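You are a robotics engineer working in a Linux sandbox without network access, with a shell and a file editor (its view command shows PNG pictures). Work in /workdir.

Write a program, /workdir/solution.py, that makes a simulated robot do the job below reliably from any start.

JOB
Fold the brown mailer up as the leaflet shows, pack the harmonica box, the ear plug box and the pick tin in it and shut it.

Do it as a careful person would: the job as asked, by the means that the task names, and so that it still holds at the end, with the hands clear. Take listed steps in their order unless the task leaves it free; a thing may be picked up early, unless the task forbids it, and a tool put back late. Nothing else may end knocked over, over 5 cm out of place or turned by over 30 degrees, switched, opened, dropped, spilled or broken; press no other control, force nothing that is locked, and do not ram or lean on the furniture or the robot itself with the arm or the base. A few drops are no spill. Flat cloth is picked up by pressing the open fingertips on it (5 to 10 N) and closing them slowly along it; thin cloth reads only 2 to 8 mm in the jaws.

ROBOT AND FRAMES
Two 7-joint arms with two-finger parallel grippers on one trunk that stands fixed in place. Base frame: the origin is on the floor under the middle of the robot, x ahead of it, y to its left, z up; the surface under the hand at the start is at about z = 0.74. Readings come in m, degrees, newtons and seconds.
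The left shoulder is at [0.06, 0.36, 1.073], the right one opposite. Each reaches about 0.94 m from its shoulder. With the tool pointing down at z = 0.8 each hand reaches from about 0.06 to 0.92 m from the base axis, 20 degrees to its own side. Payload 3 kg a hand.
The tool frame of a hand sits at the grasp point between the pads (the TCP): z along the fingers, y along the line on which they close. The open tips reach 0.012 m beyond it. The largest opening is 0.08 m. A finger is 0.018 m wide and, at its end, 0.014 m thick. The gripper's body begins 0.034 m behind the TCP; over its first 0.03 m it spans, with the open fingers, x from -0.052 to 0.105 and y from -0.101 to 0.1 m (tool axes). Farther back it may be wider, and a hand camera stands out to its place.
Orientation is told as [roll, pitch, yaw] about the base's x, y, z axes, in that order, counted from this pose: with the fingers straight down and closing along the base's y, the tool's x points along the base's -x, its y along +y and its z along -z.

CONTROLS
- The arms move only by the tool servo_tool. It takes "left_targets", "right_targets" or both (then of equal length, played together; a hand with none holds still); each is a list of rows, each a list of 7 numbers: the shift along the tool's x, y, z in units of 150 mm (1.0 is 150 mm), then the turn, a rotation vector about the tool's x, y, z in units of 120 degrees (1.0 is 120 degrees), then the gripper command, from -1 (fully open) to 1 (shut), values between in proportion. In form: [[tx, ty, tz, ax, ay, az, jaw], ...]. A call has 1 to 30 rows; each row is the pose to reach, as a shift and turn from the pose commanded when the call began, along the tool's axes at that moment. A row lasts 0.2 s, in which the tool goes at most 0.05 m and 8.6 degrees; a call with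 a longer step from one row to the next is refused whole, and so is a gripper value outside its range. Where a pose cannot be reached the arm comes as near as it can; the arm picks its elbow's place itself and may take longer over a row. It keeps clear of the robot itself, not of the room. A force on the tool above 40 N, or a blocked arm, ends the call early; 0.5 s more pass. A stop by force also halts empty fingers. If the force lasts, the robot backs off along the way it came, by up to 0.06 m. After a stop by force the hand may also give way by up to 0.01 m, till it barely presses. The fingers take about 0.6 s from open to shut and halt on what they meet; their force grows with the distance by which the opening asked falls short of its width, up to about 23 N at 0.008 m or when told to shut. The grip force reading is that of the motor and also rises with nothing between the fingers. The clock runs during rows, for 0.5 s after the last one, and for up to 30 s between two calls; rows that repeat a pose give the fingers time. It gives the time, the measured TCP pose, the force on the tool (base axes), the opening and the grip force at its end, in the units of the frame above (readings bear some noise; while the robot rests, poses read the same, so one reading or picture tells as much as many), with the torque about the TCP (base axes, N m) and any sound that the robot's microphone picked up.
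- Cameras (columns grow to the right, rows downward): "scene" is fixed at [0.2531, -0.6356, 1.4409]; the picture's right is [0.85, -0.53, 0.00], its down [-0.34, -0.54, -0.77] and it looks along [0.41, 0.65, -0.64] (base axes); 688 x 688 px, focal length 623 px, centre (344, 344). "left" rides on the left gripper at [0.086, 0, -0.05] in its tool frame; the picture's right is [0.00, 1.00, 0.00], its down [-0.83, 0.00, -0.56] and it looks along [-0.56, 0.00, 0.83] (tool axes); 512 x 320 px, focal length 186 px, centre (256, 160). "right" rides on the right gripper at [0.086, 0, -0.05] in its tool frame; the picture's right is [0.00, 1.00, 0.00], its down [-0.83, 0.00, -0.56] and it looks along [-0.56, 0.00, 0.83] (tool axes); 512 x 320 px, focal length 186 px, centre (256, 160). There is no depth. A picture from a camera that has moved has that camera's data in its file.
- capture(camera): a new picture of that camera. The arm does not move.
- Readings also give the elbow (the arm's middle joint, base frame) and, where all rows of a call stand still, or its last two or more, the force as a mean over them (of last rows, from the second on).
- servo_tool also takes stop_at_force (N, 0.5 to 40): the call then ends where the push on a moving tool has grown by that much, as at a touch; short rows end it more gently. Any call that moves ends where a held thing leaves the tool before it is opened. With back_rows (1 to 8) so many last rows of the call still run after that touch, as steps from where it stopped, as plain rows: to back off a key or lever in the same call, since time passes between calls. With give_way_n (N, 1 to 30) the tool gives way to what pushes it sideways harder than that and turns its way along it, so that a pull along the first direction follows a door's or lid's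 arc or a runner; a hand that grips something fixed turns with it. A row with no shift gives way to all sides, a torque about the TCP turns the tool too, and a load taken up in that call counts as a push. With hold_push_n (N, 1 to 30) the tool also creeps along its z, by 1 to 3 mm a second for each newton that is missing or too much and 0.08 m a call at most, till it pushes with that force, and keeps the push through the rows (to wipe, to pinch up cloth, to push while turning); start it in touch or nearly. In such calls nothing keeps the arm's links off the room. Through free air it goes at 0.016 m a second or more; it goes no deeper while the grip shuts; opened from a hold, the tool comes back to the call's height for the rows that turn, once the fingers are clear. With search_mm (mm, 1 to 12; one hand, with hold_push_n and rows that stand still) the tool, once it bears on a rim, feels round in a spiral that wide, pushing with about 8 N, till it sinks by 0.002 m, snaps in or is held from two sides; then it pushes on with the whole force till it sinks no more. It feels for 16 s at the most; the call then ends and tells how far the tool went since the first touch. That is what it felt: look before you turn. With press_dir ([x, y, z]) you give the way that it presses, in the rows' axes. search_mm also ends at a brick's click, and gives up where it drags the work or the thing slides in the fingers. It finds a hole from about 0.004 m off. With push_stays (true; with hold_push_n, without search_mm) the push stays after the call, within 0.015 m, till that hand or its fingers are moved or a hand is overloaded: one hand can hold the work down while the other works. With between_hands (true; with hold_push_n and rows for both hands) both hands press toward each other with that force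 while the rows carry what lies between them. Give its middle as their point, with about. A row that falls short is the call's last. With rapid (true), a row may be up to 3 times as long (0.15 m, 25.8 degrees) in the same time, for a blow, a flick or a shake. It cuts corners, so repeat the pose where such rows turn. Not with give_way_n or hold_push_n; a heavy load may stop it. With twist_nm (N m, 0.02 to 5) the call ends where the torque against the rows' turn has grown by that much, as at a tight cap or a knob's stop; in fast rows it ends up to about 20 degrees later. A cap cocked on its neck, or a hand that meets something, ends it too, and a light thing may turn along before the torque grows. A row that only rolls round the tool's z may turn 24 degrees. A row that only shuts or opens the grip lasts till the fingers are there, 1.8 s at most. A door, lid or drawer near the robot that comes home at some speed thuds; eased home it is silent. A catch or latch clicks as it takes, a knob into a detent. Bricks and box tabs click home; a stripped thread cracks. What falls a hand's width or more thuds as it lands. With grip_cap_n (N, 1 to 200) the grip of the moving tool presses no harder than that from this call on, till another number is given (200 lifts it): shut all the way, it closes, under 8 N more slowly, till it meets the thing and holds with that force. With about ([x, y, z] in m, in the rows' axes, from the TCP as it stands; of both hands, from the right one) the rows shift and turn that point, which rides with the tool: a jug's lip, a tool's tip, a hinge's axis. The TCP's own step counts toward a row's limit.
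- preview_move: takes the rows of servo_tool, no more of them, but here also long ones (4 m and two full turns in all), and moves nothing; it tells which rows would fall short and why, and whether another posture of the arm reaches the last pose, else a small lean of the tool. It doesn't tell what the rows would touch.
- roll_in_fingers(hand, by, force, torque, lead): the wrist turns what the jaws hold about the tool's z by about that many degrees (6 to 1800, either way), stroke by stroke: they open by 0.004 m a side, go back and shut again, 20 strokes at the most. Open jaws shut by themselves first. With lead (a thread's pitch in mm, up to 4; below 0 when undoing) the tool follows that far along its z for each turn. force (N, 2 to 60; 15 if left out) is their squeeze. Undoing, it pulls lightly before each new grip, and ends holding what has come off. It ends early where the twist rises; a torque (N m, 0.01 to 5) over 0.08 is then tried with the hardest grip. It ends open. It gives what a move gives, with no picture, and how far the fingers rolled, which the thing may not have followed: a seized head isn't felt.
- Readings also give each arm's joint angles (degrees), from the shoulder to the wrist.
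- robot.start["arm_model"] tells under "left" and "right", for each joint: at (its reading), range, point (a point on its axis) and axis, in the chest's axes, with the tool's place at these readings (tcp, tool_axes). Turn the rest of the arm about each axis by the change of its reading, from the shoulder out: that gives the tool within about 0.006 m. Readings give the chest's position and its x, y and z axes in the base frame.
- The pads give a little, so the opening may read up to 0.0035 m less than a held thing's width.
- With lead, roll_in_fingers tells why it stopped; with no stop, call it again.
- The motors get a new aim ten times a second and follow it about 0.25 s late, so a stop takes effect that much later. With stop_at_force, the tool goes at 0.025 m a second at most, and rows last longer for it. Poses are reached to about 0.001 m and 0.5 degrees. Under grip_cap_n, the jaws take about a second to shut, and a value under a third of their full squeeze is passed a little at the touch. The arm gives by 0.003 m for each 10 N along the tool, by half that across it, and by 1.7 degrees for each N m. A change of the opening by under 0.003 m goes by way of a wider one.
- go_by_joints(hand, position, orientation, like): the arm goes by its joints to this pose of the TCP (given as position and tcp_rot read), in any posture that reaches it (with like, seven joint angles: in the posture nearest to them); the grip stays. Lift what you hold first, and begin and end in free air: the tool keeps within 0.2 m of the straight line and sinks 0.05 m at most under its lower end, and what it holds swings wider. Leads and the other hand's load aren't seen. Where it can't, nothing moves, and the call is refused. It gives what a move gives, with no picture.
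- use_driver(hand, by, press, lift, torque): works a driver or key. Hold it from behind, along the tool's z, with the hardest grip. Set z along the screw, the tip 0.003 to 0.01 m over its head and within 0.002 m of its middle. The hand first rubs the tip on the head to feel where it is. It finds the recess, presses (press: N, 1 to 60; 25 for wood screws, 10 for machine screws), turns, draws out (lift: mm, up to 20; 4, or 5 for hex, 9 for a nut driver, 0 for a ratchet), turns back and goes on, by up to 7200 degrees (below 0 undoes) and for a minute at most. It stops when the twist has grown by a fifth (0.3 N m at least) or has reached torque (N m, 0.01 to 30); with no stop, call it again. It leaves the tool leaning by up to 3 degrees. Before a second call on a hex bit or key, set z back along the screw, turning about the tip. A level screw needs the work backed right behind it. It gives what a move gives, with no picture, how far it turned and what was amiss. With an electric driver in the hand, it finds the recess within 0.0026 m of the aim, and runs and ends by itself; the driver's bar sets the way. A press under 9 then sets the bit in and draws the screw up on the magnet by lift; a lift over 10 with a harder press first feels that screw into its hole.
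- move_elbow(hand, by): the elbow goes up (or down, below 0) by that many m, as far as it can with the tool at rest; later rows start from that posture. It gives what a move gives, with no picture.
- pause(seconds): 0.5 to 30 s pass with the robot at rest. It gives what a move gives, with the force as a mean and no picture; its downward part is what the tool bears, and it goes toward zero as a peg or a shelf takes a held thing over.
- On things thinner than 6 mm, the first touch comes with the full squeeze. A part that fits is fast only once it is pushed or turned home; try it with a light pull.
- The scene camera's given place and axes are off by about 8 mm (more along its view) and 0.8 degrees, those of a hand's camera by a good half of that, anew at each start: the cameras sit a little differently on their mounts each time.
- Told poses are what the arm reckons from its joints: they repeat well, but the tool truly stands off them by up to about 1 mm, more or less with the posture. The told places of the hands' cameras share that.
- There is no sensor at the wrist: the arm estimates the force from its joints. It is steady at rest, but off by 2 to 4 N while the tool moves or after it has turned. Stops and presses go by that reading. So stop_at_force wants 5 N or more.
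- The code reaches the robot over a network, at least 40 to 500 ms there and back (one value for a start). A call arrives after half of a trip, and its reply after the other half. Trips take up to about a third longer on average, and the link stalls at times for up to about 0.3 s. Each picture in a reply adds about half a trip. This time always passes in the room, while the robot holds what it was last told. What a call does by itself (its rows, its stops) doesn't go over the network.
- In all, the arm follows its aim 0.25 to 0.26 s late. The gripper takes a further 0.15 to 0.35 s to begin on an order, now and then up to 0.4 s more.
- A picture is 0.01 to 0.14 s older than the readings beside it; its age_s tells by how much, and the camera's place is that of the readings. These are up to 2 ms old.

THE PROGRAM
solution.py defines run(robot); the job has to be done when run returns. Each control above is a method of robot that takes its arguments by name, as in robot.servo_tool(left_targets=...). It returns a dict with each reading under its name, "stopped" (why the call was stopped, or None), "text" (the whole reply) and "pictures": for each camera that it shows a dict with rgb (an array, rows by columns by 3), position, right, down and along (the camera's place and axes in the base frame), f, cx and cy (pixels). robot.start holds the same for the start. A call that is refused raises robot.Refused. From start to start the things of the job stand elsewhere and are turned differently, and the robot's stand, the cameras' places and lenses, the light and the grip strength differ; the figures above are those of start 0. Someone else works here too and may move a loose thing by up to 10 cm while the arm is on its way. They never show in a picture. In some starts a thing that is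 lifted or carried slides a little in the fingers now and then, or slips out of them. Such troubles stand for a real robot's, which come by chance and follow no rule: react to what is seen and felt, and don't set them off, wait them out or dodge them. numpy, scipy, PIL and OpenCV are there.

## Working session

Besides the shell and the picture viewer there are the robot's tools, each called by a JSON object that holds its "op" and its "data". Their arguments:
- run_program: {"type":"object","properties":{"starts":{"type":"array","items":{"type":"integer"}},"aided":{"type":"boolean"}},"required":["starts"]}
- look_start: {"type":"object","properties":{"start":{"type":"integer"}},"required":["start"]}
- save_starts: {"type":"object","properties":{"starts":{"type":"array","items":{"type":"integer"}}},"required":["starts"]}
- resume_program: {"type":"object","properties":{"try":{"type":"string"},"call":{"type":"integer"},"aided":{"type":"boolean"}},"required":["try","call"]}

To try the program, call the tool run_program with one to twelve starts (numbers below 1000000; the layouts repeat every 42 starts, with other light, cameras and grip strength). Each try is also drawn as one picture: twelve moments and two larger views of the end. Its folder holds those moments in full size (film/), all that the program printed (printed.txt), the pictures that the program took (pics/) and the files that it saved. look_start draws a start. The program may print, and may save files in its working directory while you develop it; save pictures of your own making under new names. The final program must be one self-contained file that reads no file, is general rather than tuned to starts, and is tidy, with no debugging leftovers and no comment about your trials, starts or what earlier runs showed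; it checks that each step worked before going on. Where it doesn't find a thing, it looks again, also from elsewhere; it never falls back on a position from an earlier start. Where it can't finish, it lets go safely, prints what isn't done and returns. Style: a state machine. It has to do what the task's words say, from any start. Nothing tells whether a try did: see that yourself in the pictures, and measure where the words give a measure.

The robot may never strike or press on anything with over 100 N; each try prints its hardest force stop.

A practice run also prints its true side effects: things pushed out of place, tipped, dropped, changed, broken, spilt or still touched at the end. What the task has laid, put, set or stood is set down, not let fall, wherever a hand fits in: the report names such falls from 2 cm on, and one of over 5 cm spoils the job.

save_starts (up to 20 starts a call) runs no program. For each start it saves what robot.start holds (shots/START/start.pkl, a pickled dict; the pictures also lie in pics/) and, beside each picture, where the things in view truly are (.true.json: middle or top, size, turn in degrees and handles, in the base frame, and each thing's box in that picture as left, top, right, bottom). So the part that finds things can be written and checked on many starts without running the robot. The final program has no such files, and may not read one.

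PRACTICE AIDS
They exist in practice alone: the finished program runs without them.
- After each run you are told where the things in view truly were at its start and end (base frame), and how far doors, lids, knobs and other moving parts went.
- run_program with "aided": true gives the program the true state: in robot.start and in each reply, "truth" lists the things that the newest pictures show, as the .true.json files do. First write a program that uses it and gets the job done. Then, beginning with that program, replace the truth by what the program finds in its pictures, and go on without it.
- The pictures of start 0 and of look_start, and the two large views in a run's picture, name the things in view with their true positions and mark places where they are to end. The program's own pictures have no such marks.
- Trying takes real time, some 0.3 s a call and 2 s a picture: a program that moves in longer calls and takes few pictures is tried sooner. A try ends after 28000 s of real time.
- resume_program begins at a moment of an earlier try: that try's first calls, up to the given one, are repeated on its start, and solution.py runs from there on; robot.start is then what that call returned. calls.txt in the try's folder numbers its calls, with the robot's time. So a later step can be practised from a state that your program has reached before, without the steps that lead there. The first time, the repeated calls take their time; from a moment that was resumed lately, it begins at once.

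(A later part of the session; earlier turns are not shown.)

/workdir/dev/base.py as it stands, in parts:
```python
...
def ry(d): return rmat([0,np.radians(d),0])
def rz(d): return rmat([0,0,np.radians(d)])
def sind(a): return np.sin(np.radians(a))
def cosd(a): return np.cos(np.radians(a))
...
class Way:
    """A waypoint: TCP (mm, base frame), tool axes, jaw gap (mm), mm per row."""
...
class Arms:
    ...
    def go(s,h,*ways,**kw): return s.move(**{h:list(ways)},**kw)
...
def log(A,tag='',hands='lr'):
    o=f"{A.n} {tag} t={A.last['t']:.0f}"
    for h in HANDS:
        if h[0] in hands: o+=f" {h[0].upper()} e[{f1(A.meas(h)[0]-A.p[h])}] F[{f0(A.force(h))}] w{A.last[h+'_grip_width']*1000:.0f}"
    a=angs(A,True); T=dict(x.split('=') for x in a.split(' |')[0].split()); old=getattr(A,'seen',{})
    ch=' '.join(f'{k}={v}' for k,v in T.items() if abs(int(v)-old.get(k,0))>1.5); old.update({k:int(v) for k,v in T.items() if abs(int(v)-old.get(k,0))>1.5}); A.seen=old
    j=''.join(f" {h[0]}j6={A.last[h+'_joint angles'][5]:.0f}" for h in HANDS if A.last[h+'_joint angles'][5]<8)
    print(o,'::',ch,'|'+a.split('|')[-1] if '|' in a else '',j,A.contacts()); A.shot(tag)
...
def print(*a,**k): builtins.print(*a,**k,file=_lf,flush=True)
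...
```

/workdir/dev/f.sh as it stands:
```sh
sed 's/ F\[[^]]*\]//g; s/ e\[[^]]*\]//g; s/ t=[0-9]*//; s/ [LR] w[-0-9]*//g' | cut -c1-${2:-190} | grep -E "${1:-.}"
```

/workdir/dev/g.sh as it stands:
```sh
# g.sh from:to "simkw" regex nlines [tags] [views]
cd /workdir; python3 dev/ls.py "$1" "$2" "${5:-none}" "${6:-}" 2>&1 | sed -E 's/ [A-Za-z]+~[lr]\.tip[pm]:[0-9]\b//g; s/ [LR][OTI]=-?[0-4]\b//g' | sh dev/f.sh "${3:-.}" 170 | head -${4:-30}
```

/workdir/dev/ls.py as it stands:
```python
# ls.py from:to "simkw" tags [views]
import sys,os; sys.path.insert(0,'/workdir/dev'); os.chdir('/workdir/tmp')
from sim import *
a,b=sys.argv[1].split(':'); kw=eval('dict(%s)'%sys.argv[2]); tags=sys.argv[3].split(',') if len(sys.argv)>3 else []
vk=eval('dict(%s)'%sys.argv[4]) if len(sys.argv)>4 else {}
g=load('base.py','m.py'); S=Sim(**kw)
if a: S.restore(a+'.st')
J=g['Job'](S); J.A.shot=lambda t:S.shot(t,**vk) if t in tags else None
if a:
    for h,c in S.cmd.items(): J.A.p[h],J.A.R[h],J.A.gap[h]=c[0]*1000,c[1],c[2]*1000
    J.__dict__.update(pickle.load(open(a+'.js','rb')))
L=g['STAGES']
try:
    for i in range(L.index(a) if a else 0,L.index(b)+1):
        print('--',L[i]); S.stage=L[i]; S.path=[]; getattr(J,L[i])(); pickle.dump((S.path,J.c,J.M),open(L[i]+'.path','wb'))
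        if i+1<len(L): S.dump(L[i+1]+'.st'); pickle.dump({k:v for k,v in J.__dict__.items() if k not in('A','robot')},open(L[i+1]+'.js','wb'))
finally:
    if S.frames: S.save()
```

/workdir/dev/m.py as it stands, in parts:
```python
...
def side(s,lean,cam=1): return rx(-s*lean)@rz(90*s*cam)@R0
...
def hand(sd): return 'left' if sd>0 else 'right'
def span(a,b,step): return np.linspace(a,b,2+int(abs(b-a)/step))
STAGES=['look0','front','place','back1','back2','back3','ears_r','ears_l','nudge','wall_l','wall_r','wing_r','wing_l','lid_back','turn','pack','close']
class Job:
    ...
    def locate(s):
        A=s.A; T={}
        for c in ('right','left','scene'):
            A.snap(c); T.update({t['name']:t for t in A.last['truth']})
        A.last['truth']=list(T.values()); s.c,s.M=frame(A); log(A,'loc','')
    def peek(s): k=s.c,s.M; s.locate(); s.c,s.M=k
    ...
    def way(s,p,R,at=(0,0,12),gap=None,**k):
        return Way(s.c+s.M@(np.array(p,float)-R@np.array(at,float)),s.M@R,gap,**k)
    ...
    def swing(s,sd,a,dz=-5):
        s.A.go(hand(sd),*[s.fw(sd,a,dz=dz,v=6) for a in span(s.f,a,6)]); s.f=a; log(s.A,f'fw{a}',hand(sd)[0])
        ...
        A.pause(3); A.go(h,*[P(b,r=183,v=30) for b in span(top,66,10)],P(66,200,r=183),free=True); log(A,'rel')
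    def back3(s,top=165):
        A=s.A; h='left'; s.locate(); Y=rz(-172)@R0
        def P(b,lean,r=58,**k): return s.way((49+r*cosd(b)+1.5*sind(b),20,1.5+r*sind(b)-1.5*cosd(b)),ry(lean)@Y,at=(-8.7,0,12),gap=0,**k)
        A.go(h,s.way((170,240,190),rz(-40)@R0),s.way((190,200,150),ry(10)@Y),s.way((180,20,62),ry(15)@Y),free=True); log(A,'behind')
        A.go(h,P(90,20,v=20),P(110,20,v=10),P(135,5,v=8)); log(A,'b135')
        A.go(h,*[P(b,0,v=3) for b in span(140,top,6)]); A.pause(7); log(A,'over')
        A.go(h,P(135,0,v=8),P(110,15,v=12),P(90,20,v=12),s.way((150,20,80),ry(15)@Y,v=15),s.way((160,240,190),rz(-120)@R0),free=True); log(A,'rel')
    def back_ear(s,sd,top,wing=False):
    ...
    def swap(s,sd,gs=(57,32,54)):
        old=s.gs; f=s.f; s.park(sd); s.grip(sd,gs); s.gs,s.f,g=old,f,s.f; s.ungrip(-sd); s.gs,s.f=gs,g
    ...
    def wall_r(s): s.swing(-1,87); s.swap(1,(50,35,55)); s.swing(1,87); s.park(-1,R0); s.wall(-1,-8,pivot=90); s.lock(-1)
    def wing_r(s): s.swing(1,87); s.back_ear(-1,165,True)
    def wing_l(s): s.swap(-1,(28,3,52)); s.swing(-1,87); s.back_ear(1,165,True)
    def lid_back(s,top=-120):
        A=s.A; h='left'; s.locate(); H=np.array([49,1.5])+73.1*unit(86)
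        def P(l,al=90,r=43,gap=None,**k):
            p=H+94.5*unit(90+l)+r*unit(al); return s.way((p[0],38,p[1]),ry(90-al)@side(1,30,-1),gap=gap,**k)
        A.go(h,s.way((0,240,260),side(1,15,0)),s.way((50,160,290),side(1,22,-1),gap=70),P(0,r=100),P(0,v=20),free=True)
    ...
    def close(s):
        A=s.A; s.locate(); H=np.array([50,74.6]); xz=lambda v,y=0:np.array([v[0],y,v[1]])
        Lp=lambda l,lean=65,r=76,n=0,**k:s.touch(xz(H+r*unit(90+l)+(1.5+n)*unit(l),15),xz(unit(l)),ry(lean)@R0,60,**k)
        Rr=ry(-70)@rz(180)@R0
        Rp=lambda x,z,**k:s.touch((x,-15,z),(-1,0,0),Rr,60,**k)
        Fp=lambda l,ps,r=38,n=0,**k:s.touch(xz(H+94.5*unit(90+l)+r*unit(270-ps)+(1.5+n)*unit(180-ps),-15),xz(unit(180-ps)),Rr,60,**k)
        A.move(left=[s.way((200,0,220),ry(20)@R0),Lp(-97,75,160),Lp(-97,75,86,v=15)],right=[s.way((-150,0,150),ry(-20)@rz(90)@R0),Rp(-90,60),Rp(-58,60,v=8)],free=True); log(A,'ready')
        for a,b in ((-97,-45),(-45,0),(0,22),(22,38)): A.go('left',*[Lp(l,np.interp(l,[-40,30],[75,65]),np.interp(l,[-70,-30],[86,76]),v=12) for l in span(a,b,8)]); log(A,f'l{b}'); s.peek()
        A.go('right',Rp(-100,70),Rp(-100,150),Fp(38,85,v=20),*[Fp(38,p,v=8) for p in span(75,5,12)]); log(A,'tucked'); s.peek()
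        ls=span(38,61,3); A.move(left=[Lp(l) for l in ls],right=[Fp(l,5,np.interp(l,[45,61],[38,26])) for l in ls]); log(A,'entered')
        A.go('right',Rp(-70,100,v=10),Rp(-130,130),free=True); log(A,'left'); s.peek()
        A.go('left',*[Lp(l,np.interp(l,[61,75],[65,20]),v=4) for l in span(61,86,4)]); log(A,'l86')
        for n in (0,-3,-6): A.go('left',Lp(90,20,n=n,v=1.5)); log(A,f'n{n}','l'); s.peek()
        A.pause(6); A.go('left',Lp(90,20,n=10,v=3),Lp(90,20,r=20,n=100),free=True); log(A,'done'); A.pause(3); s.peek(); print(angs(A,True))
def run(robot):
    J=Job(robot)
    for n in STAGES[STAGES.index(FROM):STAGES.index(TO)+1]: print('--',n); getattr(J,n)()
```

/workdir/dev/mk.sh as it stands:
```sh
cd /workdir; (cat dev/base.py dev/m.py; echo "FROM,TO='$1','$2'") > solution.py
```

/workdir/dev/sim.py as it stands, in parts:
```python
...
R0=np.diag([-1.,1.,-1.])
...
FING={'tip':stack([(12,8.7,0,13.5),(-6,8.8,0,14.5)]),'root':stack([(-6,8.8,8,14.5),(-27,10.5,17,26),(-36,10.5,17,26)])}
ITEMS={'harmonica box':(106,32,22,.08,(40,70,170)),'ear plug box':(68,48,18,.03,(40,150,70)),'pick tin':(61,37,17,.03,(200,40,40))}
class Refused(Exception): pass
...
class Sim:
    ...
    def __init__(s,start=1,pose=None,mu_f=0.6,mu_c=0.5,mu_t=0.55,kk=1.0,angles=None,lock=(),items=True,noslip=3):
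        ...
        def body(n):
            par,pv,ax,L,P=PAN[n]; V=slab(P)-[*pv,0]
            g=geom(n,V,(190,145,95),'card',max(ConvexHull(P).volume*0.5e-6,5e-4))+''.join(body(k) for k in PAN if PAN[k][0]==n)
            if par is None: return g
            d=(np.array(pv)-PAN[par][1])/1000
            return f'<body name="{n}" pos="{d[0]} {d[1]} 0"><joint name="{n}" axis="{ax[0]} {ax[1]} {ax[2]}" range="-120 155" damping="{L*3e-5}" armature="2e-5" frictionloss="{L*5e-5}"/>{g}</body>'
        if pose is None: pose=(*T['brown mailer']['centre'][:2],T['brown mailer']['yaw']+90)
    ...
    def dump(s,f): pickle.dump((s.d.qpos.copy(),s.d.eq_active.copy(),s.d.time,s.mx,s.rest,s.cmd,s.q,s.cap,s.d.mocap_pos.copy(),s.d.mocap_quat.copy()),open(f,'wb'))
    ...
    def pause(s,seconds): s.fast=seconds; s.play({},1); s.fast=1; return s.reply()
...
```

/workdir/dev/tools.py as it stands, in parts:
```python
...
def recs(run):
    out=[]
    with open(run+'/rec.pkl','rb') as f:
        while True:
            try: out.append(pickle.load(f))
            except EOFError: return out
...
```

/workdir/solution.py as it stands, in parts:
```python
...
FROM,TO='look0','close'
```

```bash
cd /workdir; cat > dev/lg.sh <<'E'
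# lg.sh run from-regex to-regex [cols]
cd /workdir; sed -n "/$2/,/$3/p" runs/$1*/log.txt | sed -E 's/ t=[0-9]*//; s/ [LR] e\[-?[01]\.. -?[01]\.. -?[01]\..\] F\[[^]]*\] w[0-9]+//g' | grep -vE '^[0-9]+ loc ::  \|' | sed -E 's/ 74[12] / /; s/ t0 *$//' | cut -c1-${4:-150}
E
sh dev/lg.sh 054_start10 '-- front' '-- wing_r' | sed -E 's/ F\[[^]]*\]//g; s/ [LR] e\[[^]]*\] w[0-9]+//g'
```

```text
-- front
11 hold ::  | 551 141 y-2
13 touch ::  | 551 140 y-2
14 lift :: FW=33 | 552 140 y-2
18 loc :: FW=10 | 552 140 y-2
19 lift2 :: FW=42 | 553 140 y-1
21 over :: FW=118 | 553 140 y-1
22 rel :: FW=67 | 553 140 y-1
30 grip ::  | 553 140 y-1
-- place
39 carried ::  | 493 261 y0
-- back1
44 hold ::  | 492 261 y0
46 swung :: FW=40 BW=61 LID=2 | 521 260 788 y1 t63  
47 eased :: FW=50 BW=36 | 503 261 772 y0 t37  
49 down :: FW=67 BW=27 | 494 262 y0
-- back2
54 under :: FW=74 BW=38 | 494 261 748 y-1 t8  
58 loc :: FW=67 BW=36 | 488 256 746 y-3 t5  
60 hold :: BW=40 | 484 255 746 y-2 t2  
64 b60 :: BW=55 LID=5 RO=2 | 484 255 751 y-2 t4  
65 b90 :: BW=84 LID=7 RI=2 | 483 255 752 y-2 t4  
66 b142 :: RO=-0 | 483 255 y-2
68 rel :: BW=73 | 483 255 y-2
-- back3
73 behind :: LID=1 | 483 255 y-2
74 b135 :: BW=135 | 482 255 y-2
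76 over :: FW=49 BW=160 LID=-3 LBE=-69 RBE=-69 | 482 255 y-2
77 rel :: FW=53 BW=96 LID=-0 LBE=-36 RBE=-36 | 482 255 y-2
-- ears_r
83 grip :: FW=87 | 482 255 y-2
86 loc :: BW=91 | 482 255 y-2
88 fw87 :: RI=0 | 483 255 y-2
93 ear60 :: RFE=76 RW=-4 | 487 258 y1
94 ear100 :: BW=71 RFE=129 | 486 258 743 y0 t2  
95 ear120 :: LBE=-34 RFE=149 RW=-2 | 485 257 743 y-1 t2  
97 rel :: BW=78 RFE=87 | 484 257 y-2
102 behind ::  | 484 256 y-2
103 e60 :: RBE=57 | 486 258 y-1
104 e120 :: BW=85 RBE=121 | 487 259 y0
105 e155 :: BW=77 RBE=145 | 487 259 y-1
107 rel :: BW=79 | 486 258 y-1
-- ears_l
111 loc :: RBE=84 | 486 258 y-1
113 grip ::  | 486 258 y-1
118 fw87 ::  | 487 259 y-1
123 ear60 :: BW=76 LFE=78 LW=-4 | 490 258 y-3
124 ear100 :: BW=71 LFE=127 LBE=-32 | 490 257 743 y-2 t1  
125 ear120 :: LFE=149 LW=-2 | 489 258 743 y-2 t1  
127 rel :: BW=78 LFE=88 | 489 258 y-1
132 behind ::  | 488 259 y-1
133 e60 :: LBE=58 | 490 257 y-2
134 e120 :: BW=85 LBE=122 | 491 256 y-2
135 e155 :: BW=76 LBE=145 | 491 256 y-2
137 rel :: BW=78 | 490 257 y-1
-- nudge
142 pushed :: BW=91 LID=2 | 490 257 y-1
143 rel ::  | 490 257 y-1
-- wall_l
149 raised :: FW=82 RO=11 RT=2 RI=2 | 491 253 775 y-2 t16  
150 under :: LO=-4 LT=-3 LI=-3 | 491 250 773 y-2 t16  
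151 lowered :: FW=87 LO=17 LT=10 LI=9 RO=0 | 492 257 y-2
152 upright :: LBE=89 LO=84 LT=8 LI=6 | 492 257 y-2
153 fw90 :: FW=90 BW=88 | 492 257 y-2
157 rolled :: LFE=90 LO=90 LT=100 LI=22 | 492 257 y-2
158 down :: LT=98 LI=64 | 492 258 y-2
159 wedge :: LT=70 LI=110 RO=2 | 492 259 745 y-2 t2  
160 loose :: LT=78 LI=102 | 492 259 743 y-2 t1  
NOTE 161 ['heard: click']
162 pinch :: LT=81 LI=99 | 492 258 y-2
163 z26 ::  | 492 258 y-2
164 z23 ::  | 493 257 y-2
165 z21 ::  | 493 257 y-2
166 z19.5 ::  | 493 257 y-2
167 locked :: LT=83 | 493 257 y-2
-- wall_r
169 fw87 :: FW=87 LI=97 | 493 258 y-2
175 grip ::  | 493 258 y-2
180 fw87 ::  | 494 258 y-1
186 raised ::  | 495 263 766 y-1 t16  
187 under :: RO=-2 RT=-2 RI=-2 | 495 265 765 y-1 t15  
188 lowered :: RO=16 RT=10 RI=10 | 495 260 y-1
189 upright :: RO=82 RI=7 | 495 260 y-1
190 fw90 :: FW=90 RFE=89 | 495 260 y-1
193 loc :: RBE=88 | 495 260 y-1
194 rolled :: RO=90 RT=99 RI=18 | 496 260 y-1
NOTE 195 ['stopped in row 16 (right hand): the held thing left the tool; the commanded pose is now the measured one']
196 down :: RT=95 RI=68 | 496 259 y-1
197 wedge :: RT=70 RI=110 | 496 256 745 y-1 t2  
198 loose :: RT=77 RI=102 | 496 259 744 y-1 t1  
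NOTE 200 ['heard: click']
200 pinch :: RT=81 RI=99 | 496 259 y-1
201 z26 ::  | 497 259 y-1
202 z23 ::  | 497 259 y-1
203 z21 ::  | 497 259 y-1
204 z19.5 ::  | 497 260 y-1
205 locked ::  | 497 260 y-1
-- wing_r
```

```bash
cd /workdir; sh dev/lg.sh 054_start10 '-- wing_r' 'zzz' | sed -E 's/ [LR] e\[[^]]*\] F\[[^]]*\] w3//g'
```

```text
-- wing_r
207 fw87 :: RI=97 | 497 262 744 y0 t2  
212 behind ::  | 497 262 744 y0 t2  
213 e60 R e[3.4 -4.9 0.6] F[2 -8 -3] w11 :: RW=48 | 499 266 744 y1 t2  
NOTE 214 ['stopped in row 10 (right hand): the held thing left the tool; the commanded pose is now the measured one']
215 e120 :: FW=86 LID=-1 RW=117 | 499 262 743 y0 t1  
216 e165 :: BW=81 LID=-3 RW=142 | 499 263 743 y0 t1  
218 rel :: LID=-1 | 498 262 743 y0 t1  
-- wing_l
224 grip :: RW=84 | 499 262 743 y0 t1  
RESYNC left 1.4 2.1 5.9 -1 -2 0 
229 fw87 ::  | 500 264 y0
234 behind ::  | 500 263 y0
235 e60 L e[1.6 4.9 0.8] F[2 14 -2] w12 :: LW=50 | 502 260 y-2 t1  
NOTE 236 ['stopped in row 10 (left hand): the held thing left the tool; the commanded pose is now the measured one']
237 e120 :: LW=116 | 502 261 y-1
238 e165 :: LID=-6 LW=145 | 503 261 y-1
240 rel ::  | 502 261 y-1
-- lid_back
246 flap :: BW=85 LID=6 LW=86 | 502 261 y-1
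247 l-45 :: BW=81 LID=-31 TF=41 | 502 262 y-1
248 l-90 :: LID=-80 TF=90 | 499 262 y0
249 l-120 :: BW=83 LID=-113 TF=120 | 499 262 y0
250 tilt ::  | 499 262 y0
252 rel :: BW=85 | 501 261 y-1
-- turn
253 carried ::  | 511 198 747 y84 t1  
256 loc :: LID=-70 | 511 198 747 y84 t1  
RESYNC right -0.4 -1.7 3.4 -1 -2 2 
-- pack
262 loc :: TF=70 | 511 197 y84
[-0.1 -0.7  2.7]
265 picked ::    
270 in ::  | 511 197 y84
ear plug box 4 21 12
[-0.8  0.4 -1.5]
281 picked ::  | 511 197 y84
286 in ::  | 511 197 y84
pick tin 4 -27 11
[ 0.1 -1.4  0.8]
297 picked ::  | 511 197 y84
302 in ::  | 511 197 y84
harmonica box -7 -1 32
-- close
312 ready ::  | 511 197 y84
313 l-45 :: LID=-44 | 511 197 744 y84 t3  
317 l0 :: BW=91 LID=-16 RT=83 | 512 204 749 y84 t9  
321 l22 :: LID=10 | 511 204 749 y84 t9  
325 l38 L e[0.8 4.1 5.4] F[-7 12 17] w60 :: FW=88 LID=21 LT=85 RT=86 RI=94 | 512 202 749 y84 t9  
328 loc :: RT=90 RI=89 | 512 202 749 y84 t9  
329 tucked :: LID=14 TF=67 RT=95 RI=85 | 507 169 y84
333 entered :: LID=20   
334 left :: LID=18   
337 loc :: LI=94 | 505 149 y84
338 l86 :: LID=11 TF=70 RW=82 | 502 117 y84
339 n0 :: TF=74 | 502 115 y84
343 n-3 :: TF=79 | 502 115 y84
347 n-6 :: TF=84 | 502 114 y84
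352 done :: LID=4 TF=71 | 502 114 y84
FW=88 BW=91 LID=4 TF=71 LFE=89 RFE=89 LT=85 RO=90 RT=94 RI=85 LW=85 RW=82 | 502 114 y84
```

View /workdir/runs/054_start10/film.png

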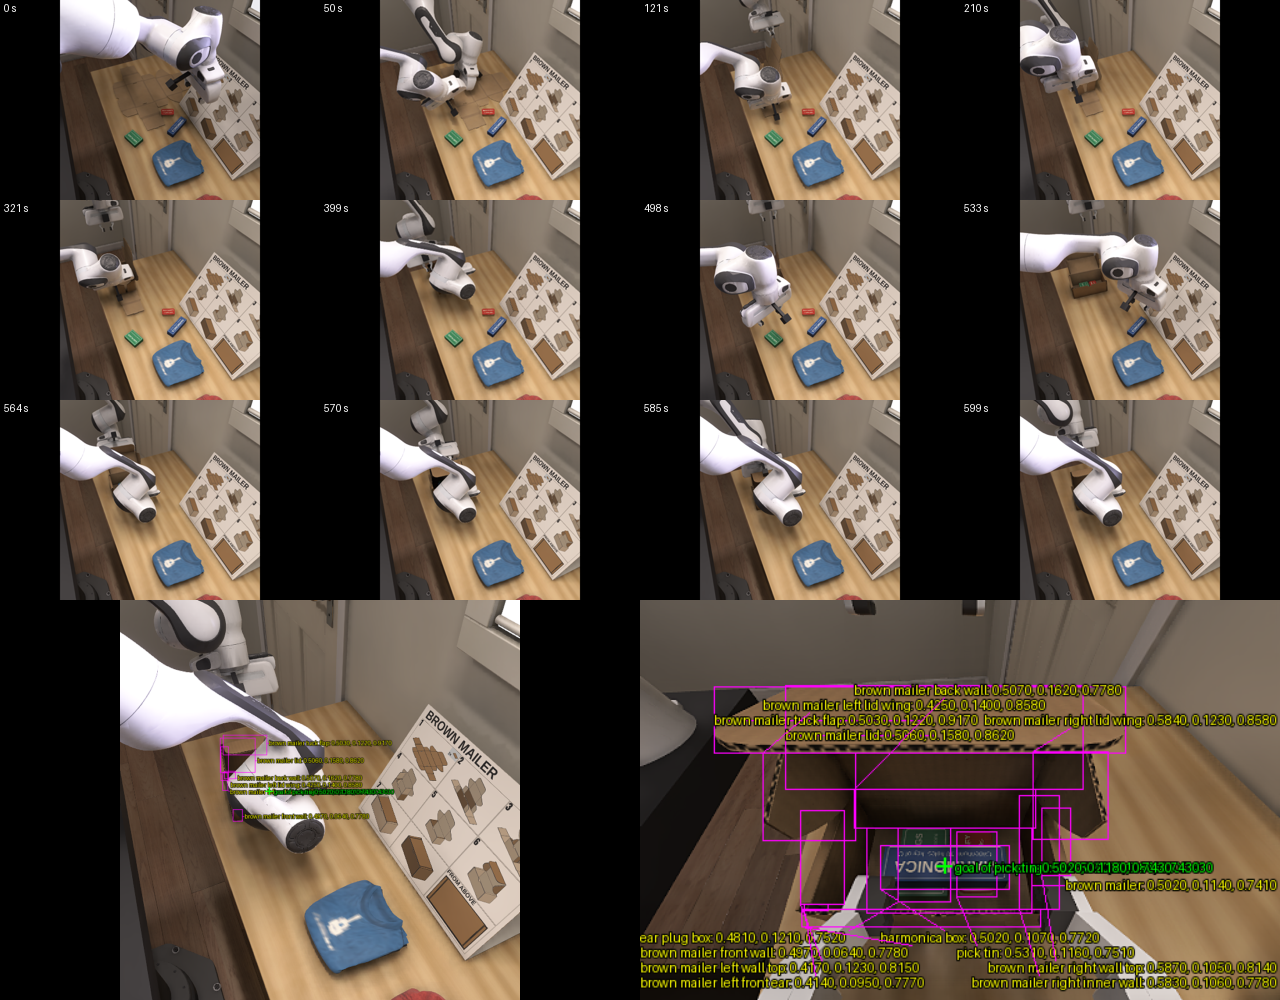

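```bash
cd /workdir; sh dev/lg.sh 054_start29 '-- front' 'zzz' | grep -E 'NOTE|RESY|over|rel|pinch|picked| in |^[a-z[]|l38|nudge|wedge|loose' | sed -E 's/ F\[[^]]*\]//g' | cut -c1-130; cat runs/054_start29/printed.txt | head; python3 - <<'E'
import sys; sys.path.insert(0,'dev'); from tools import *
R=recs('runs/054_start29'); old=None
for i,(n,k,r) in enumerate(R):
    for t in r.get('truth',[]):
        if t['name']=='ear plug box' and (old is None or np.linalg.norm(np.array(t['centre'])-old)>.002): old=np.array(t['centre']); print(i,n,r['t'],old,t['yaw'],r['right_position'])
E
```

```text
21 over L e[3.4 0.0 7.9] w50 :: FW=118 | 541 136 y4
22 rel L e[3.4 0.0 7.9] w50 :: FW=67 | 541 136 y4
68 rel R e[2.2 0.3 9.0] w56 :: BW=73 | 480 253 y-2
NOTE 75 ['stopped in row 12 (left hand):  41 N ']
77 over L e[0.3 -0.1 2.9] w0 R e[2.4 0.5 9.0] w56 :: FW=46 BW=161 LID=-3 LBE=-74 RBE=-74 | 477 254 y-1
RESYNC left -0.5 0.8 -3.3 1 1 1 
78 rel R e[2.4 0.4 9.0] w56 :: FW=53 BW=98 LID=-0 LBE=-41 RBE=-41 | 477 254 y-1
NOTE 84 ['stopped in row 6 (left hand): the held thing left the tool; the commanded pose is now the measured one']
RESYNC right 2.1 -0.5 9.1 1 2 -0 
99 rel :: BW=79 LBE=-39 RFE=89 | 479 262 y-1
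109 rel ::  | 480 263 y0
129 rel :: BW=79 LFE=88 LW=-2 | 482 262 y-1
139 rel ::  | 484 262 y-1
-- nudge
145 rel R e[1.4 -0.8 4.7] w3 ::  | 483 262 y-1
161 wedge :: LT=68 LI=112 RO=2 | 485 265 745 y-1 t2  
162 loose :: LT=72 LI=101 | 485 263 y-1
NOTE 163 ['stopped in row 1 (left hand): the held thing left the tool; the commanded pose is now the measured one']
165 pinch L e[1.2 -0.6 7.2] w9 :: LI=109 RO=0 | 485 262 y-1
NOTE 166 ['heard: click']
RESYNC right 0.5 0.2 4.0 -1 2 0 
196 wedge R e[0.2 0.5 -2.2] w9 :: RT=71 RI=109 | 488 261 745 y-1 t2  
197 loose :: RT=78 RI=101 | 488 261 y-1 t1  
NOTE 198 ['heard: click']
199 pinch R e[0.9 0.6 3.1] w9 :: RT=82 RI=99 | 488 263 y0
NOTE 213 ['stopped in row 8 (right hand): the held thing left the tool; the commanded pose is now the measured one']
217 rel :: LID=-0 | 490 266 y0
RESYNC left 0.7 2.3 3.5 2 0 1 
NOTE 235 ['stopped in row 10 (left hand): the held thing left the tool; the commanded pose is now the measured one']
239 rel ::  | 493 264 y-1
251 rel R e[1.9 -1.2 5.0] w3 :: BW=85 | 492 264 y-1
RESYNC right -0.4 -2.0 5.6 -1 4 -1 
[ 0.8  1.7 -1. ]
264 picked ::  | 512 197 y84
269 in ::  | 512 197 y84
ear plug box -328 37 9
[-0.8  1.2 -2.1]
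283 picked ::  | 512 197 y84
288 in ::  | 512 197 y84
pick tin 5 -28 11
[ 0.7 -1.6 -1.2]
299 picked ::  | 512 197 y84
304 in ::  | 512 197 y84
harmonica box -8 4 28
327 l38 L e[1.4 4.5 6.5] w60 :: FW=88 LID=20 RT=96 RI=84 | 513 201 750 y84 t10  
0 start 0.0 [ 0.431 -0.061  0.749] 89.0 [0.5095, -0.2187, 1.0566]
262 servo_tool 508.2 [ 0.442 -0.126  0.749] 92.0 [0.4307, -0.0604, 0.7607]
```

```bash
cd /workdir; python3 - <<'E'
s=open('dev/m.py').read()
s=s.replace("    def wing_r(s): s.swing(1,87); s.back_ear(-1,165,True)\n    def wing_l(s): s.swap(-1,(28,3,52)); s.swing(-1,87); s.back_ear(1,165,True)\n",
'''    def wing(s,sd,gap=17):
        A=s.A; h=hand(sd); R=side(sd,80,-1); s.locate(); sg=-np.sign(R[0,1]); z=127
        def Q(x,y,dz=0,**k): return s.way((x,sd*y,z+dz),R,at=(0,sg*40,12),gap=80,**k)
        def P(e,**k):
            rho=np.interp(e,[0,90,150],[50,46,38])
            return Q(np.interp(e,[80,130],[48,56])-rho*sind(e)+np.interp(e,[80,100],[13.5,0]),77.2+rho*cosd(e),**k)
        A.go(h,s.way((20,sd*200,170),side(sd,40,-1),gap=80),Q(88,170),Q(88,127,v=15),free=True); log(A,'behind',h[0]); s.peek()
        for a,b in ((0,60),(60,125)):
            A.go(h,*[P(e,v=12) for e in span(a,b,12)]); log(A,f'e{b}',h[0])
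        A.go(h,*[s.way((46,sd*y,z),R,gap=g,rows=2) for y,g in ((52,60),(46,40),(43,28),(43,gap))]); log(A,'pinched',h[0]); A.pause(8); s.peek()
        A.go(h,Way(gap=80,rows=2),P(110,v=10),P(80,v=10),Q(20,170),free=True); log(A,'rel',h[0]); s.peek()
    def wing_r(s): s.swing(1,87); s.wing(-1)
    def wing_l(s): s.swap(-1,(28,3,52)); s.swing(-1,87); s.wing(1)
''')
s=s.replace("def P(l,al=90,r=43,gap=None,**k):","def P(l,al=90,r=49,gap=None,**k):").replace("s.way((p[0],38,p[1]),ry(90-al)@side(1,30,-1)","s.way((p[0],36,p[1]),ry(90-al)@side(1,24,-1)")
s=s.replace("def back3(s,top=165)","def back3(s,top=157)")
s=s.replace("Rr=ry(-70)@rz(180)@R0","Rr=ry(-80)@rz(180)@R0")
s=s.replace("Rp(-90,60),Rp(-58,60,v=8)],free=True); log(A,'ready')","Rp(-90,100),Rp(-41,92,v=15)],free=True); A.go('right',Rp(-41,84,v=4),Rp(-41,77.5,v=1.5)); log(A,'ready')")
s=s.replace("A.go('right',Rp(-100,70),Rp(-100,150)","A.pause(3); A.go('right',Rp(-43,84,v=3),Rp(-100,88,v=20),Rp(-100,150)")
s=s.replace("H=np.array([50,74.6]); xz","H=np.array([48,74.6]); xz")
open('dev/m.py','w').write(s)
s=open('dev/sim.py').read()
s=s.replace('range="-120 155"','range="-160 160"').replace("(106,32,22,.08,","(106,32,22,.05,").replace("(68,48,18,.03,","(68,48,18,.02,").replace("(61,37,17,.03,","(61,37,17,.02,")
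open('dev/sim.py','w').write(s)
E
sh dev/g.sh wing_r:close "start=29" '=|~|--|NOTE|RES|Err' 80 pinched,tilt,ready,l22,l38,tucked,entered "views=((90,5),(200,35)),span=.45"| cut -c1-150
```

```text
3 loc :: FW=90 BW=82 LFE=89 LBE=89 RFE=89 RBE=89 LO=90 LT=81 LI=97 RO=90 RT=87 RI=92 | 473 262 741 y6 t0  
-- wing_r
4 fw87 :: FW=87 | 473 262 741 y5 t0  RBE~RT:3
8 behind ::  | 474 260 741 y5 t0  RBE~RT:3
12 e60 :: BW=91 RW=63 | 474 261 742 y5 t0  RBE~RT:3 LW~l.body:1 LID~l.body:1
13 e125 :: BW=85 RW=124 | 473 261 741 y6 t0  LW~l.body:1 LID~l.body:1
14 pinched :: BW=87 LID=2 RW=159 | 473 261 741 y5 t0 
19 rel :: BW=82 LID=-1 RW=78 | 473 260 741 y5 t0  RBE~RT:2 RW~r.rootp:1
-- wing_l
26 loc ::  | 474 260 741 y5 t0  RBE~RT:2
33 fw87 :: LT=83 | 474 260 741 y5 t0  LI~l.rootp:5
41 e60 :: BW=90 LID=1 LW=61 | 473 259 741 y5 t0  LID~r.body:2
42 e125 :: BW=87 LID=-1 LW=125 | 473 258 741 y5 t0  LID~r.body:1
43 pinched :: LID=2 LW=157 | 474 258 741 y5 t0 
48 rel :: BW=82 LID=-0 LW=77 | 474 259 741 y5 t0  RBE~RT:4 LBE~LT:2
-- lid_back
57 flap :: BW=87 TF=2 RT=85 RI=94 LW=79 RW=80 | 474 259 741 y5 t0  LBE~LT:2 RBE~RT:6 RBE~RI:2
58 l-45 :: BW=83 LID=-35 TF=42 LW=81 | 474 259 741 y5 t0  RBE~RI:3 RBE~RT:7 LBE~LT:3
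59 l-90 :: BW=85 LID=-82 TF=87 LT=80 LI=99 | 473 259 741 y5 t0  RBE~RT:6 RBE~RI:3
60 l-120 :: BW=87 LID=-114 TF=117 | 473 259 741 y5 t0  
63 rel :: BW=83 LID=-69 TF=67 | 473 259 741 y5 t0  
-- turn
64 carried :: RW=82 | 510 200 742 y85 t1  
-- pack
73 loc :: LID=-67 | 510 200 741 y85 t0  
116 in :: TF=65 | 510 200 741 y85 t0  
-- close
127 ready :: FW=85 LID=-64 TF=68 | 510 198 741 y85 t0  TF~l.cam:1
128 l-45 :: BW=85 LID=-38 | 510 198 742 y85 t1  TF~l.cam:0
132 l0 :: FW=87 BW=91 LID=-10 TF=66 | 510 198 745 y85 t4 
136 l22 :: LID=13 | 510 198 745 y84 t4 
140 l38 :: LID=30 LT=91 LI=89 RT=92 RI=87 LW=88 RW=88 | 510 199 745 y84 t4  LT~LW:3 RT~RW:3 LI~LW:4 RI~RW:4
145 tucked :: FW=84 BW=88 LID=44 TF=128 LT=87 LI=92 RT=90 RI=89 | 510 201 741 y85 t0 
149 entered :: LID=64 TF=101 | 510 201 741 y85 t0 
154 l86 :: BW=90 LID=86 TF=91 LW=90 RW=90 | 510 201 741 y85 t0 
155 n0 :: LID=90 TF=89 | 510 201 741 y85 t0 
159 n-3 :: LID=92 TF=87 | 510 201 741 y85 t0 
163 n-6 :: LID=94 | 510 201 741 y85 t0  TF~base:2
168 done :: LID=91 | 509 200 741 y85 t0  TF~base:3
FW=83 BW=90 LID=91 TF=88 LFE=89 LBE=89 RFE=89 RBE=89 LO=90 LT=87 LI=92 RO=90 RT=89 RI=90 LW=90 RW=90 | 509 199 741 y85 t0
```

```bash
cd /workdir; python3 - <<'E'
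s=open('dev/m.py').read()
s=s.replace("A.go(h,Way(gap=80,rows=2),P(110,v=10),P(80,v=10),Q(20,170),free=True)","A.go(h,Way(gap=80,rows=2),s.way((15,sd*43,z),R,v=12),s.way((15,sd*150,z),R,v=25),free=True)")
open('dev/m.py','w').write(s)
E
python3 dev/ls.py wing_r:close "start=29" pinched,ready,l0,l38,tucked,entered "views=((90,0),),span=.3" | sed -n '/-- close/,/tucked/p;/rel/p' | grep -v loc | cut -c1-200
```

```text
19 rel t=298 R e[-0.0 -0.0 0.0] F[-0 -0 -0] w80 :: LID=-1 RW=94 | 473 260 741 y5 t0  LID~r.tipm:1 RW~r.tipp:1 RBE~RT:2
48 rel t=319 L e[0.0 -0.0 0.0] F[0 0 0] w80 :: LID=-0 LW=93 | 473 259 741 y5 t0  LID~l.tipp:1 LW~l.tipm:1
63 rel t=337 L e[-0.0 0.0 -0.0] F[0 0 -0] w50 R e[-0.0 -0.3 4.1] F[0 -0 11] w3 :: BW=83 LID=-69 TF=67 | 474 259 741 y5 t0  
-- close
127 ready t=414 L e[0.0 0.1 -0.0] F[0 0 0] w60 R e[0.1 -0.7 4.4] F[0 -1 12] w60 :: FW=85 LID=-64 TF=68 | 510 198 741 y85 t0  TF~l.cam:0 FW~r.tipp:6 FW~r.tipm:7
128 l-45 t=415 L e[0.1 0.2 -0.1] F[0 0 -0] w60 R e[0.6 -0.7 4.3] F[1 -1 12] w60 :: BW=85 LID=-38 | 510 198 742 y85 t1  FW~r.tipp:7 FW~r.tipm:7 LID~l.tipp:1 LID~l.tipm:1
132 l0 t=417 L e[-0.0 0.6 0.2] F[0 1 0] w60 R e[0.6 -1.1 4.1] F[1 -2 11] w60 :: FW=88 BW=91 LID=-10 TF=66 | 510 198 745 y85 t4  FW~r.tipp:6 FW~r.tipm:7 LID~l.tipp:1
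136 l22 t=418 L e[0.0 0.6 0.2] F[0 1 1] w60 R e[0.5 -1.0 3.9] F[1 -1 11] w60 :: LID=13 | 510 198 745 y84 t4  FW~r.tipp:5 FW~r.tipm:6 LID~l.tipp:2
140 l38 t=419 L e[0.0 0.7 0.3] F[-0 1 1] w60 R e[0.4 -0.9 3.8] F[1 -1 10] w60 :: LID=31 | 510 198 745 y84 t4  FW~r.tipp:5 FW~r.tipm:6 LID~l.tipp:2
145 tucked t=425 L e[0.0 0.6 0.3] F[0 1 1] w60 R e[-0.0 -1.2 0.0] F[-0 -2 -0] w60 :: FW=82 BW=89 LID=43 TF=127 | 509 203 741 y85 t0  FW~r.tipp:5 FW~r.tipm:6 LID~l.tipp:1 LID~l.tipm:1 TF~r.tipp:1 TF~r.
```

View /workdir/v/a.png

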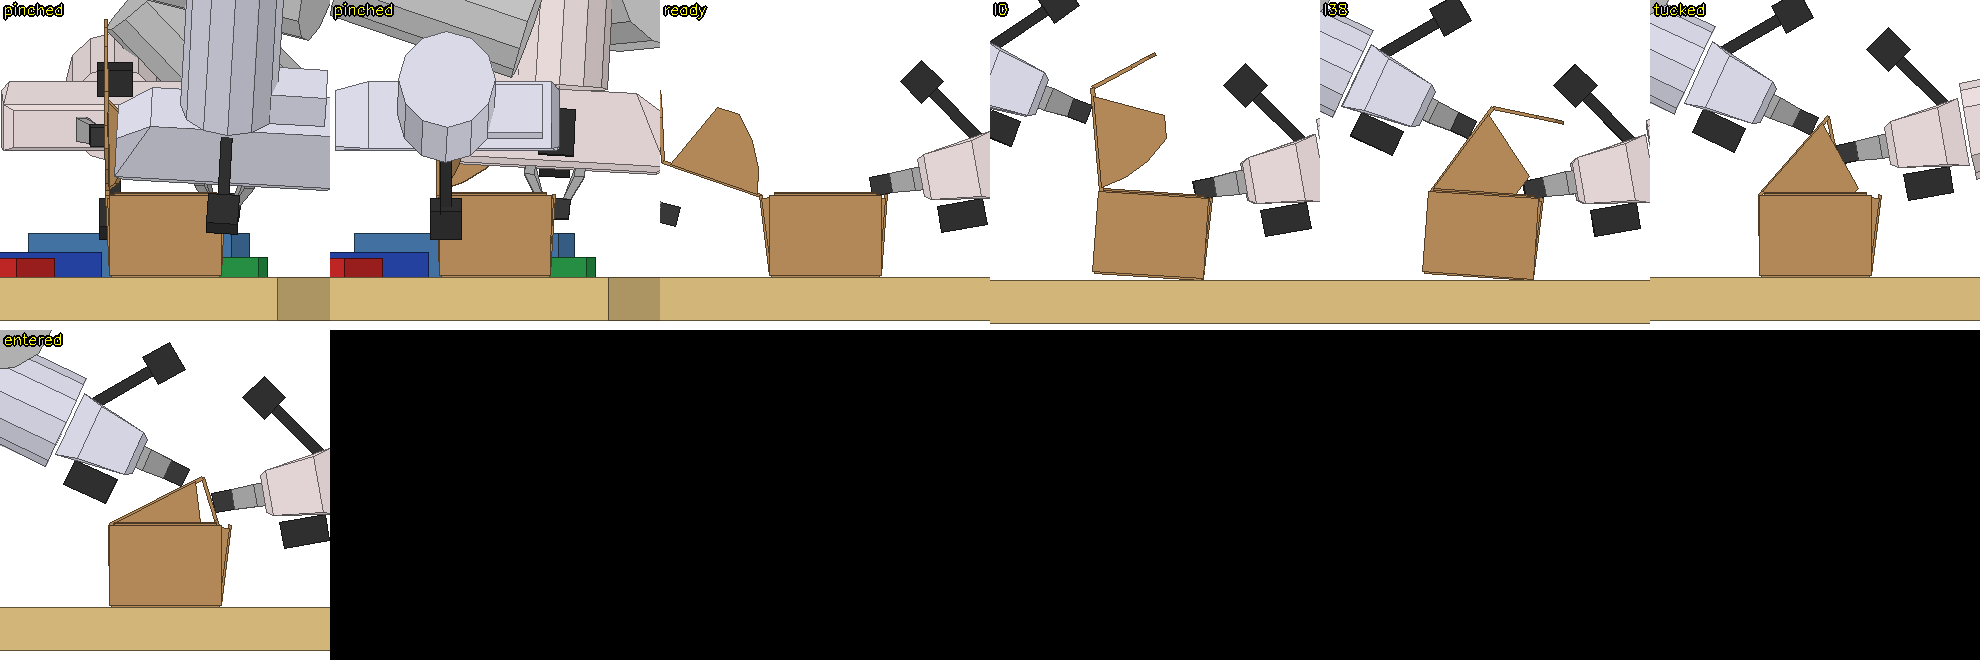

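```bash
cd /workdir; python3 - <<'E'
s=open('dev/m.py').read()
s=s.replace("Fp(38,85,v=20),*[Fp(38,p,v=8) for p in span(75,5,12)]","Fp(38,88,50,v=20),*[Fp(38,p,np.interp(p,[5,75],[34,50]),v=8) for p in span(75,5,12)]").replace("[45,61],[38,26]","[40,61],[34,24]")
s=s.replace("Rp(-41,77.5,v=1.5))","Rp(-41,77.5,v=1.5),Rp(-37,77.5,v=1.5))").replace("Rp(-43,84,v=3),Rp(-100,88","Rp(-38,85,v=3),Rp(-100,88")
s=s[:s.index("def run(robot):")]+'''def run(robot):
    J=Job(robot); A=J.A; ST={}
    if STATE:
        import base64; d=pickle.loads(base64.b64decode(STATE)); A.p,A.R,A.gap=d['arms']; J.__dict__.update(d['job'])
    exec(EXTRA)
    for n in STAGES[STAGES.index(FROM):STAGES.index(TO)+1]:
        ST[n]=pickle.dumps(dict(n=A.n,arms=(A.p,A.R,A.gap),job={k:v for k,v in J.__dict__.items() if k not in('A','robot')})); pickle.dump(ST,open('state.pkl','wb'))
        print('--',n,A.n); getattr(J,n)()
STATE=EXTRA=''
'''
open('dev/m.py','w').write(s)
E
python3 dev/ls.py close:close "start=29" | grep -v loc | sh dev/f.sh . 120; sh dev/mk.sh wing_r close; echo "EXTRA=\"J.f=90; J.gs=(50,35,55); J.tx=-8; J.off=np.zeros(2); A.p['left'][2]-=5; A.gap['left']=0\"" >> solution.py; sed -n '203,208p' runs/054_start10/calls.txt; grep -E '^(190|205|207)' runs/054_start10/log.txt
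```

```text
-- close
10 ready :: FW=89 LID=-64 TF=68 | 510 198 741 y85 t0  TF~l.cam:0 FW~r.tipp:7 FW~r.tipm:8
11 l-45 :: BW=88 LID=-43 | 510 198 741 y85 t0  FW~r.tipp:7 FW~r.tipm:8 TF~l.cam:0 LID~l.tipp:0 LID~l.tipm:1
15 l0 :: BW=91 LID=-5 TF=66 | 510 198 742 y85 t1  FW~r.tipp:6 FW~r.tipm:7 LID~l.tipp:2
19 l22 :: LID=17 | 510 198 743 y85 t1  FW~r.tipp:6 FW~r.tipm:7 LID~l.tipp:2
23 l38 :: LID=34 | 509 198 742 y85 t1  FW~r.tipp:6 FW~r.tipm:7 LID~l.tipp:2
28 tucked :: FW=83 TF=134 | 509 197 741 y85 t0  FW~r.tipp:5 FW~r.tipm:7 LID~l.tipp:1 LID~l.tipm:1 TF~r.tipp:1 TF~r.tipm:
32 entered :: LID=58 TF=113 | 509 197 741 y85 t0  LID~l.tipp:2 LID~l.tipm:5 TF~r.tipp:2 TF~r.tipm:2
33 left :: TF=103 | 509 197 741 y85 t0  LID~l.tipp:1 LID~l.tipm:2 TF~r.tipp:1 TF~r.tipm:2
37 l86 :: LID=84 TF=93 | 509 197 741 y85 t0  LID~l.tipp:1 LID~l.tipm:1
38 n0 :: LID=89 TF=90 | 509 197 741 y85 t0  LID~l.tipp:1 LID~l.tipm:1
42 n-3 :: LID=91 TF=88 | 509 197 741 y85 t0  LID~l.tipp:1 LID~l.tipm:1
46 n-6 :: LID=93 | 509 197 741 y85 t0  LID~l.tipp:2 LID~l.tipm:3 TF~base:3
51 done :: LID=88 TF=90 | 509 196 741 y85 t0  TF~base:3 LID~l.tipp:2 LID~l.tipm:3
FW=82 BW=91 LID=88 TF=90 LFE=89 LBE=89 RFE=90 RBE=89 LO=90 LT=81 LI=98 RO=90 RT=85 RI=95 LW=91 RW=90 | 509 196 741 y85 t
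203 371.9 s servo_tool
204 372.7 s servo_tool
205 374.0 s servo_tool
206 377.4 s servo_tool
207 378.4 s servo_tool
208 378.4 s capture
190 fw90 t=348 L e[0.6 0.9 5.1] F[-1 -4 15] w3 :: FW=90 RFE=89 | 495 260 741 y-1 t0  
205 locked t=374 R e[0.5 -0.1 1.6] F[1 4 4] w9 ::  | 497 260 741 y-1 t0  
207 fw87 t=378 L e[1.4 2.0 5.1] F[0 -5 -0] w3 :: RI=97 | 497 262 744 y0 t2  
```

{"op": "resume_program", "data": {"try": "054_start10", "call": 206, "aided": true}}

```text
start 10: the program ran to its end; ended at 587 s after 169 calls; force stops 0; side effects: none; picture: runs/055_start10/film.png
truly, at the start (base frame, m): brown mailer middle [0.551, 0.141, 0.741], turned -92.0 degrees; harmonica box middle [0.626, -0.137, 0.751], turned -153.0 degrees; brown mailer inside top [0.555, 0.14, 0.743], turned -92.0 degrees; ear plug box middle [0.429, -0.114, 0.749], turned 112.0 degrees; pick tin middle [0.623, -0.046, 0.748], turned -23.0 degrees; mailer leaflet middle [0.799, -0.225, 0.873], turned -90.0 degrees; folded blue baby shirt middle [0.545, -0.295, 0.77], turned -89.0 degrees; folded grey baby shirt middle [0.553, -0.292, 0.75], turned -91.0 degrees; brown mailer right inner wall middle [0.544, -0.063, 0.741], turned to 0.0 degrees (shut 90.0, open 0.0); brown mailer right wall top middle [0.545, -0.024, 0.741], turned to 0.0 degrees (shut 90.0, open 0.0); brown mailer left front ear middle [0.47, 0.25, 0.741], turned to -0.0 degrees (shut 90.0, open 0.0); brown mailer front wall middle [0.466, 0.143, 0.741], turned to -0.0 degrees (shut 90.0, open 0.0); brown mailer left outer wall middle [0.555, 0.266, 0.741], turned to -0.0 degrees (shut 90.0, open 0.0); brown mailer right back ear middle [0.631, 0.031, 0.741], turned to 0.0 degrees (shut 90.0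, open 0.0); brown mailer left wall top middle [0.556, 0.305, 0.741], turned to 0.0 degrees (shut 90.0, open 0.0); brown mailer right lid wing middle [0.715, 0.031, 0.741], turned to 0.0 degrees (shut 90.0, open 0.0)
truly, at the end (base frame, m): brown mailer middle [0.509, 0.195, 0.741], turned -5.0 degrees; brown mailer lid middle [0.509, 0.195, 0.817], turned to 85.7 degrees (shut 90.0, open 0.0); brown mailer tuck flap middle [0.505, 0.148, 0.787], turned to 92.4 degrees (shut 90.0, open 0.0); brown mailer front wall middle [0.504, 0.141, 0.777], turned to 81.4 degrees (shut 90.0, open 0.0); brown mailer left wall top middle [0.424, 0.202, 0.815], turned to 83.5 degrees (shut 90.0, open 0.0); brown mailer back wall middle [0.513, 0.243, 0.778], turned to 91.0 degrees (shut 90.0, open 0.0); brown mailer right front ear middle [0.591, 0.155, 0.779], turned to 89.4 degrees (shut 90.0, open 0.0); brown mailer right wall top middle [0.594, 0.188, 0.815], turned to 83.2 degrees (shut 90.0, open 0.0); brown mailer left lid wing middle [0.434, 0.201, 0.791], turned to 94.2 degrees (shut 90.0, open 0.0); brown mailer left inner wall middle [0.428, 0.202, 0.78], turned to 95.9 degrees (shut 90.0, open 0.0); brown mailer left front ear middle [0.421, 0.17, 0.779], turned to 89.4 degrees (shut 90.0, open 0.0); brown mailer left outer wall middle [0.421, 0.203, 0.778], turned to 89.7 degrees (shut 90.0, open 0.0); brown mailer right inner wall middle [0.59, 0.188, 0.78], turned to 96.2 degrees (shut 90.0, open 0.0); brown mailer right outer wall middle [0.597, 0.187, 0.778], turned to 89.7 degrees (shut 90.0, open 0.0); folded blue baby shirt middle [0.545, -0.295, 0.77], turned -89.0 degrees; folded grey baby shirt middle [0.553, -0.292, 0.75], turned -91.0 degrees
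truly, parts that move: brown mailer right inner wall turns from 90 (shut) to 0 (open) degrees: 0 at the start, -1.6 to 110.4 on the way, 96.2 at the end; brown mailer right wall top turns from 90 (shut) to 0 (open) degrees: 0 at the start, -1.7 to 98.7 on the way, 83.2 at the end; brown mailer left front ear turns from 90 (shut) to 0 (open) degrees: -0 at the start, -0 to 149 on the way, 89.4 at the end; brown mailer front wall turns from 90 (shut) to 0 (open) degrees: -0 at the start, -0 to 118 on the way, 81.4 at the end; brown mailer left outer wall turns from 90 (shut) to 0 (open) degrees: -0 at the start, -3.5 to 90.2 on the way, 89.7 at the end; brown mailer right back ear turns from 90 (shut) to 0 (open) degrees: 0 at the start, -69.3 to 145 on the way, 89.4 at the end; brown mailer left wall top turns from 90 (shut) to 0 (open) degrees: 0 at the start, -3.2 to 99.7 on the way, 83.5 at the end; brown mailer right lid wing turns from 90 (shut) to 0 (open) degrees: 0 at the start, -4.2 to 157.7 on the way, 93.5 at the end
```

```bash
cd /workdir; sh dev/lg.sh 055 '-- wing_r' 'zzz' | sed -E 's/ [LR] e\[[^]]*\] F\[[^]]*\] w3//g'
```

```text
-- wing_r 3
4 fw87 ::  | 497 260 744 y-1 t2  
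8 behind :: BW=88 | 497 260 744 y-1 t2  
11 loc :: RBE=89 | 497 260 744 y-1 t2  
12 e60 :: RW=62 | 497 260 744 y-1 t2  
13 e125 :: FW=88 RW=128 | 497 261 743 y-1 t1  
14 pinched :: LID=2 RW=156 | 497 260 y-1
18 loc :: RW=158 | 497 260 y-1
19 rel :: RW=94 | 497 260 y-1
-- wing_l 22
28 grip ::  | 497 260 y-1
RESYNC left 0.1 0.3 4.3 -1 -5 -1 
33 fw87 ::  | 497 260 y-1
37 behind ::  | 498 261 y-1
41 e60 :: LW=65 | 498 261 y-1 t1  
42 e125 :: LID=-1 LW=132 | 498 261 y-1
43 pinched :: LID=3 LW=158 | 498 261 y-1
48 rel :: LW=94 | 498 261 y-1
-- lid_back 51
57 flap :: LID=1 | 498 261 y-1
58 l-45 :: BW=81 LID=-31 TF=40 | 498 261 y-1
59 l-90 :: BW=83 LID=-81 TF=89 | 497 261 y-1
60 l-120 :: BW=85 LID=-113 TF=119 | 497 261 y-1
61 tilt ::  | 497 261 y-1
63 rel ::  | 497 261 y-1
-- turn 63
64 carried ::  | 510 200 y85
67 loc :: LID=-70 | 510 199 y85
-- pack 69
73 loc :: TF=69 | 510 200 y85
[-0.5 -1.4  2.7]
76 picked ::    
81 in ::  | 510 200 y85
ear plug box 4 21 12
[ 0.6  1.1 -1.6]
92 picked ::  | 510 200 y85
97 in ::  | 510 200 y85
pick tin 4 -28 11
[ 0.3 -1.3  1.1]
108 picked ::  | 510 200 y85
113 in ::  | 510 200 y85
harmonica box -8 -0 32
-- close 117
124 ready R e[-0.1 -0.2 3.9] F[-3 -3 6] w60 :: FW=90 | 510 200 y85
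125 l-45 R e[0.0 0.3 3.9] F[-3 -2 6] w60 :: BW=87 LID=-40 | 510 200 y85
129 l0 R e[0.1 0.7 3.9] F[-2 -0 4] w60 :: BW=91 LID=-1 | 510 200 y85
133 l22 R e[0.0 0.8 3.9] F[-2 -0 5] w60 :: LID=21 | 510 200 y85
137 l38 R e[0.0 0.6 3.9] F[-3 -0 5] w60 :: LID=37 | 510 200 y85
142 tucked :: LID=35 TF=134 | 510 200 y85
146 entered :: LID=58 TF=111 | 510 199 y85
147 left :: FW=82 TF=103 | 510 198 y85
151 l86 :: LID=84 TF=93 | 509 195 y85
152 n0 :: LID=89 TF=90 | 509 195 y85
156 n-3 :: LID=91 TF=88 | 509 195 y85
160 n-6 L e[0.1 0.5 2.9] F[-4 2 10] w60 ::  | 509 195 y85
165 done :: LID=86 TF=92 | 509 195 y85
FW=81 BW=91 LID=86 TF=92 LFE=89 RFE=89 LO=90 LT=84 LI=96 RO=90 RT=83 RI=96 LW=94 RW=94 | 509 195 y85
```

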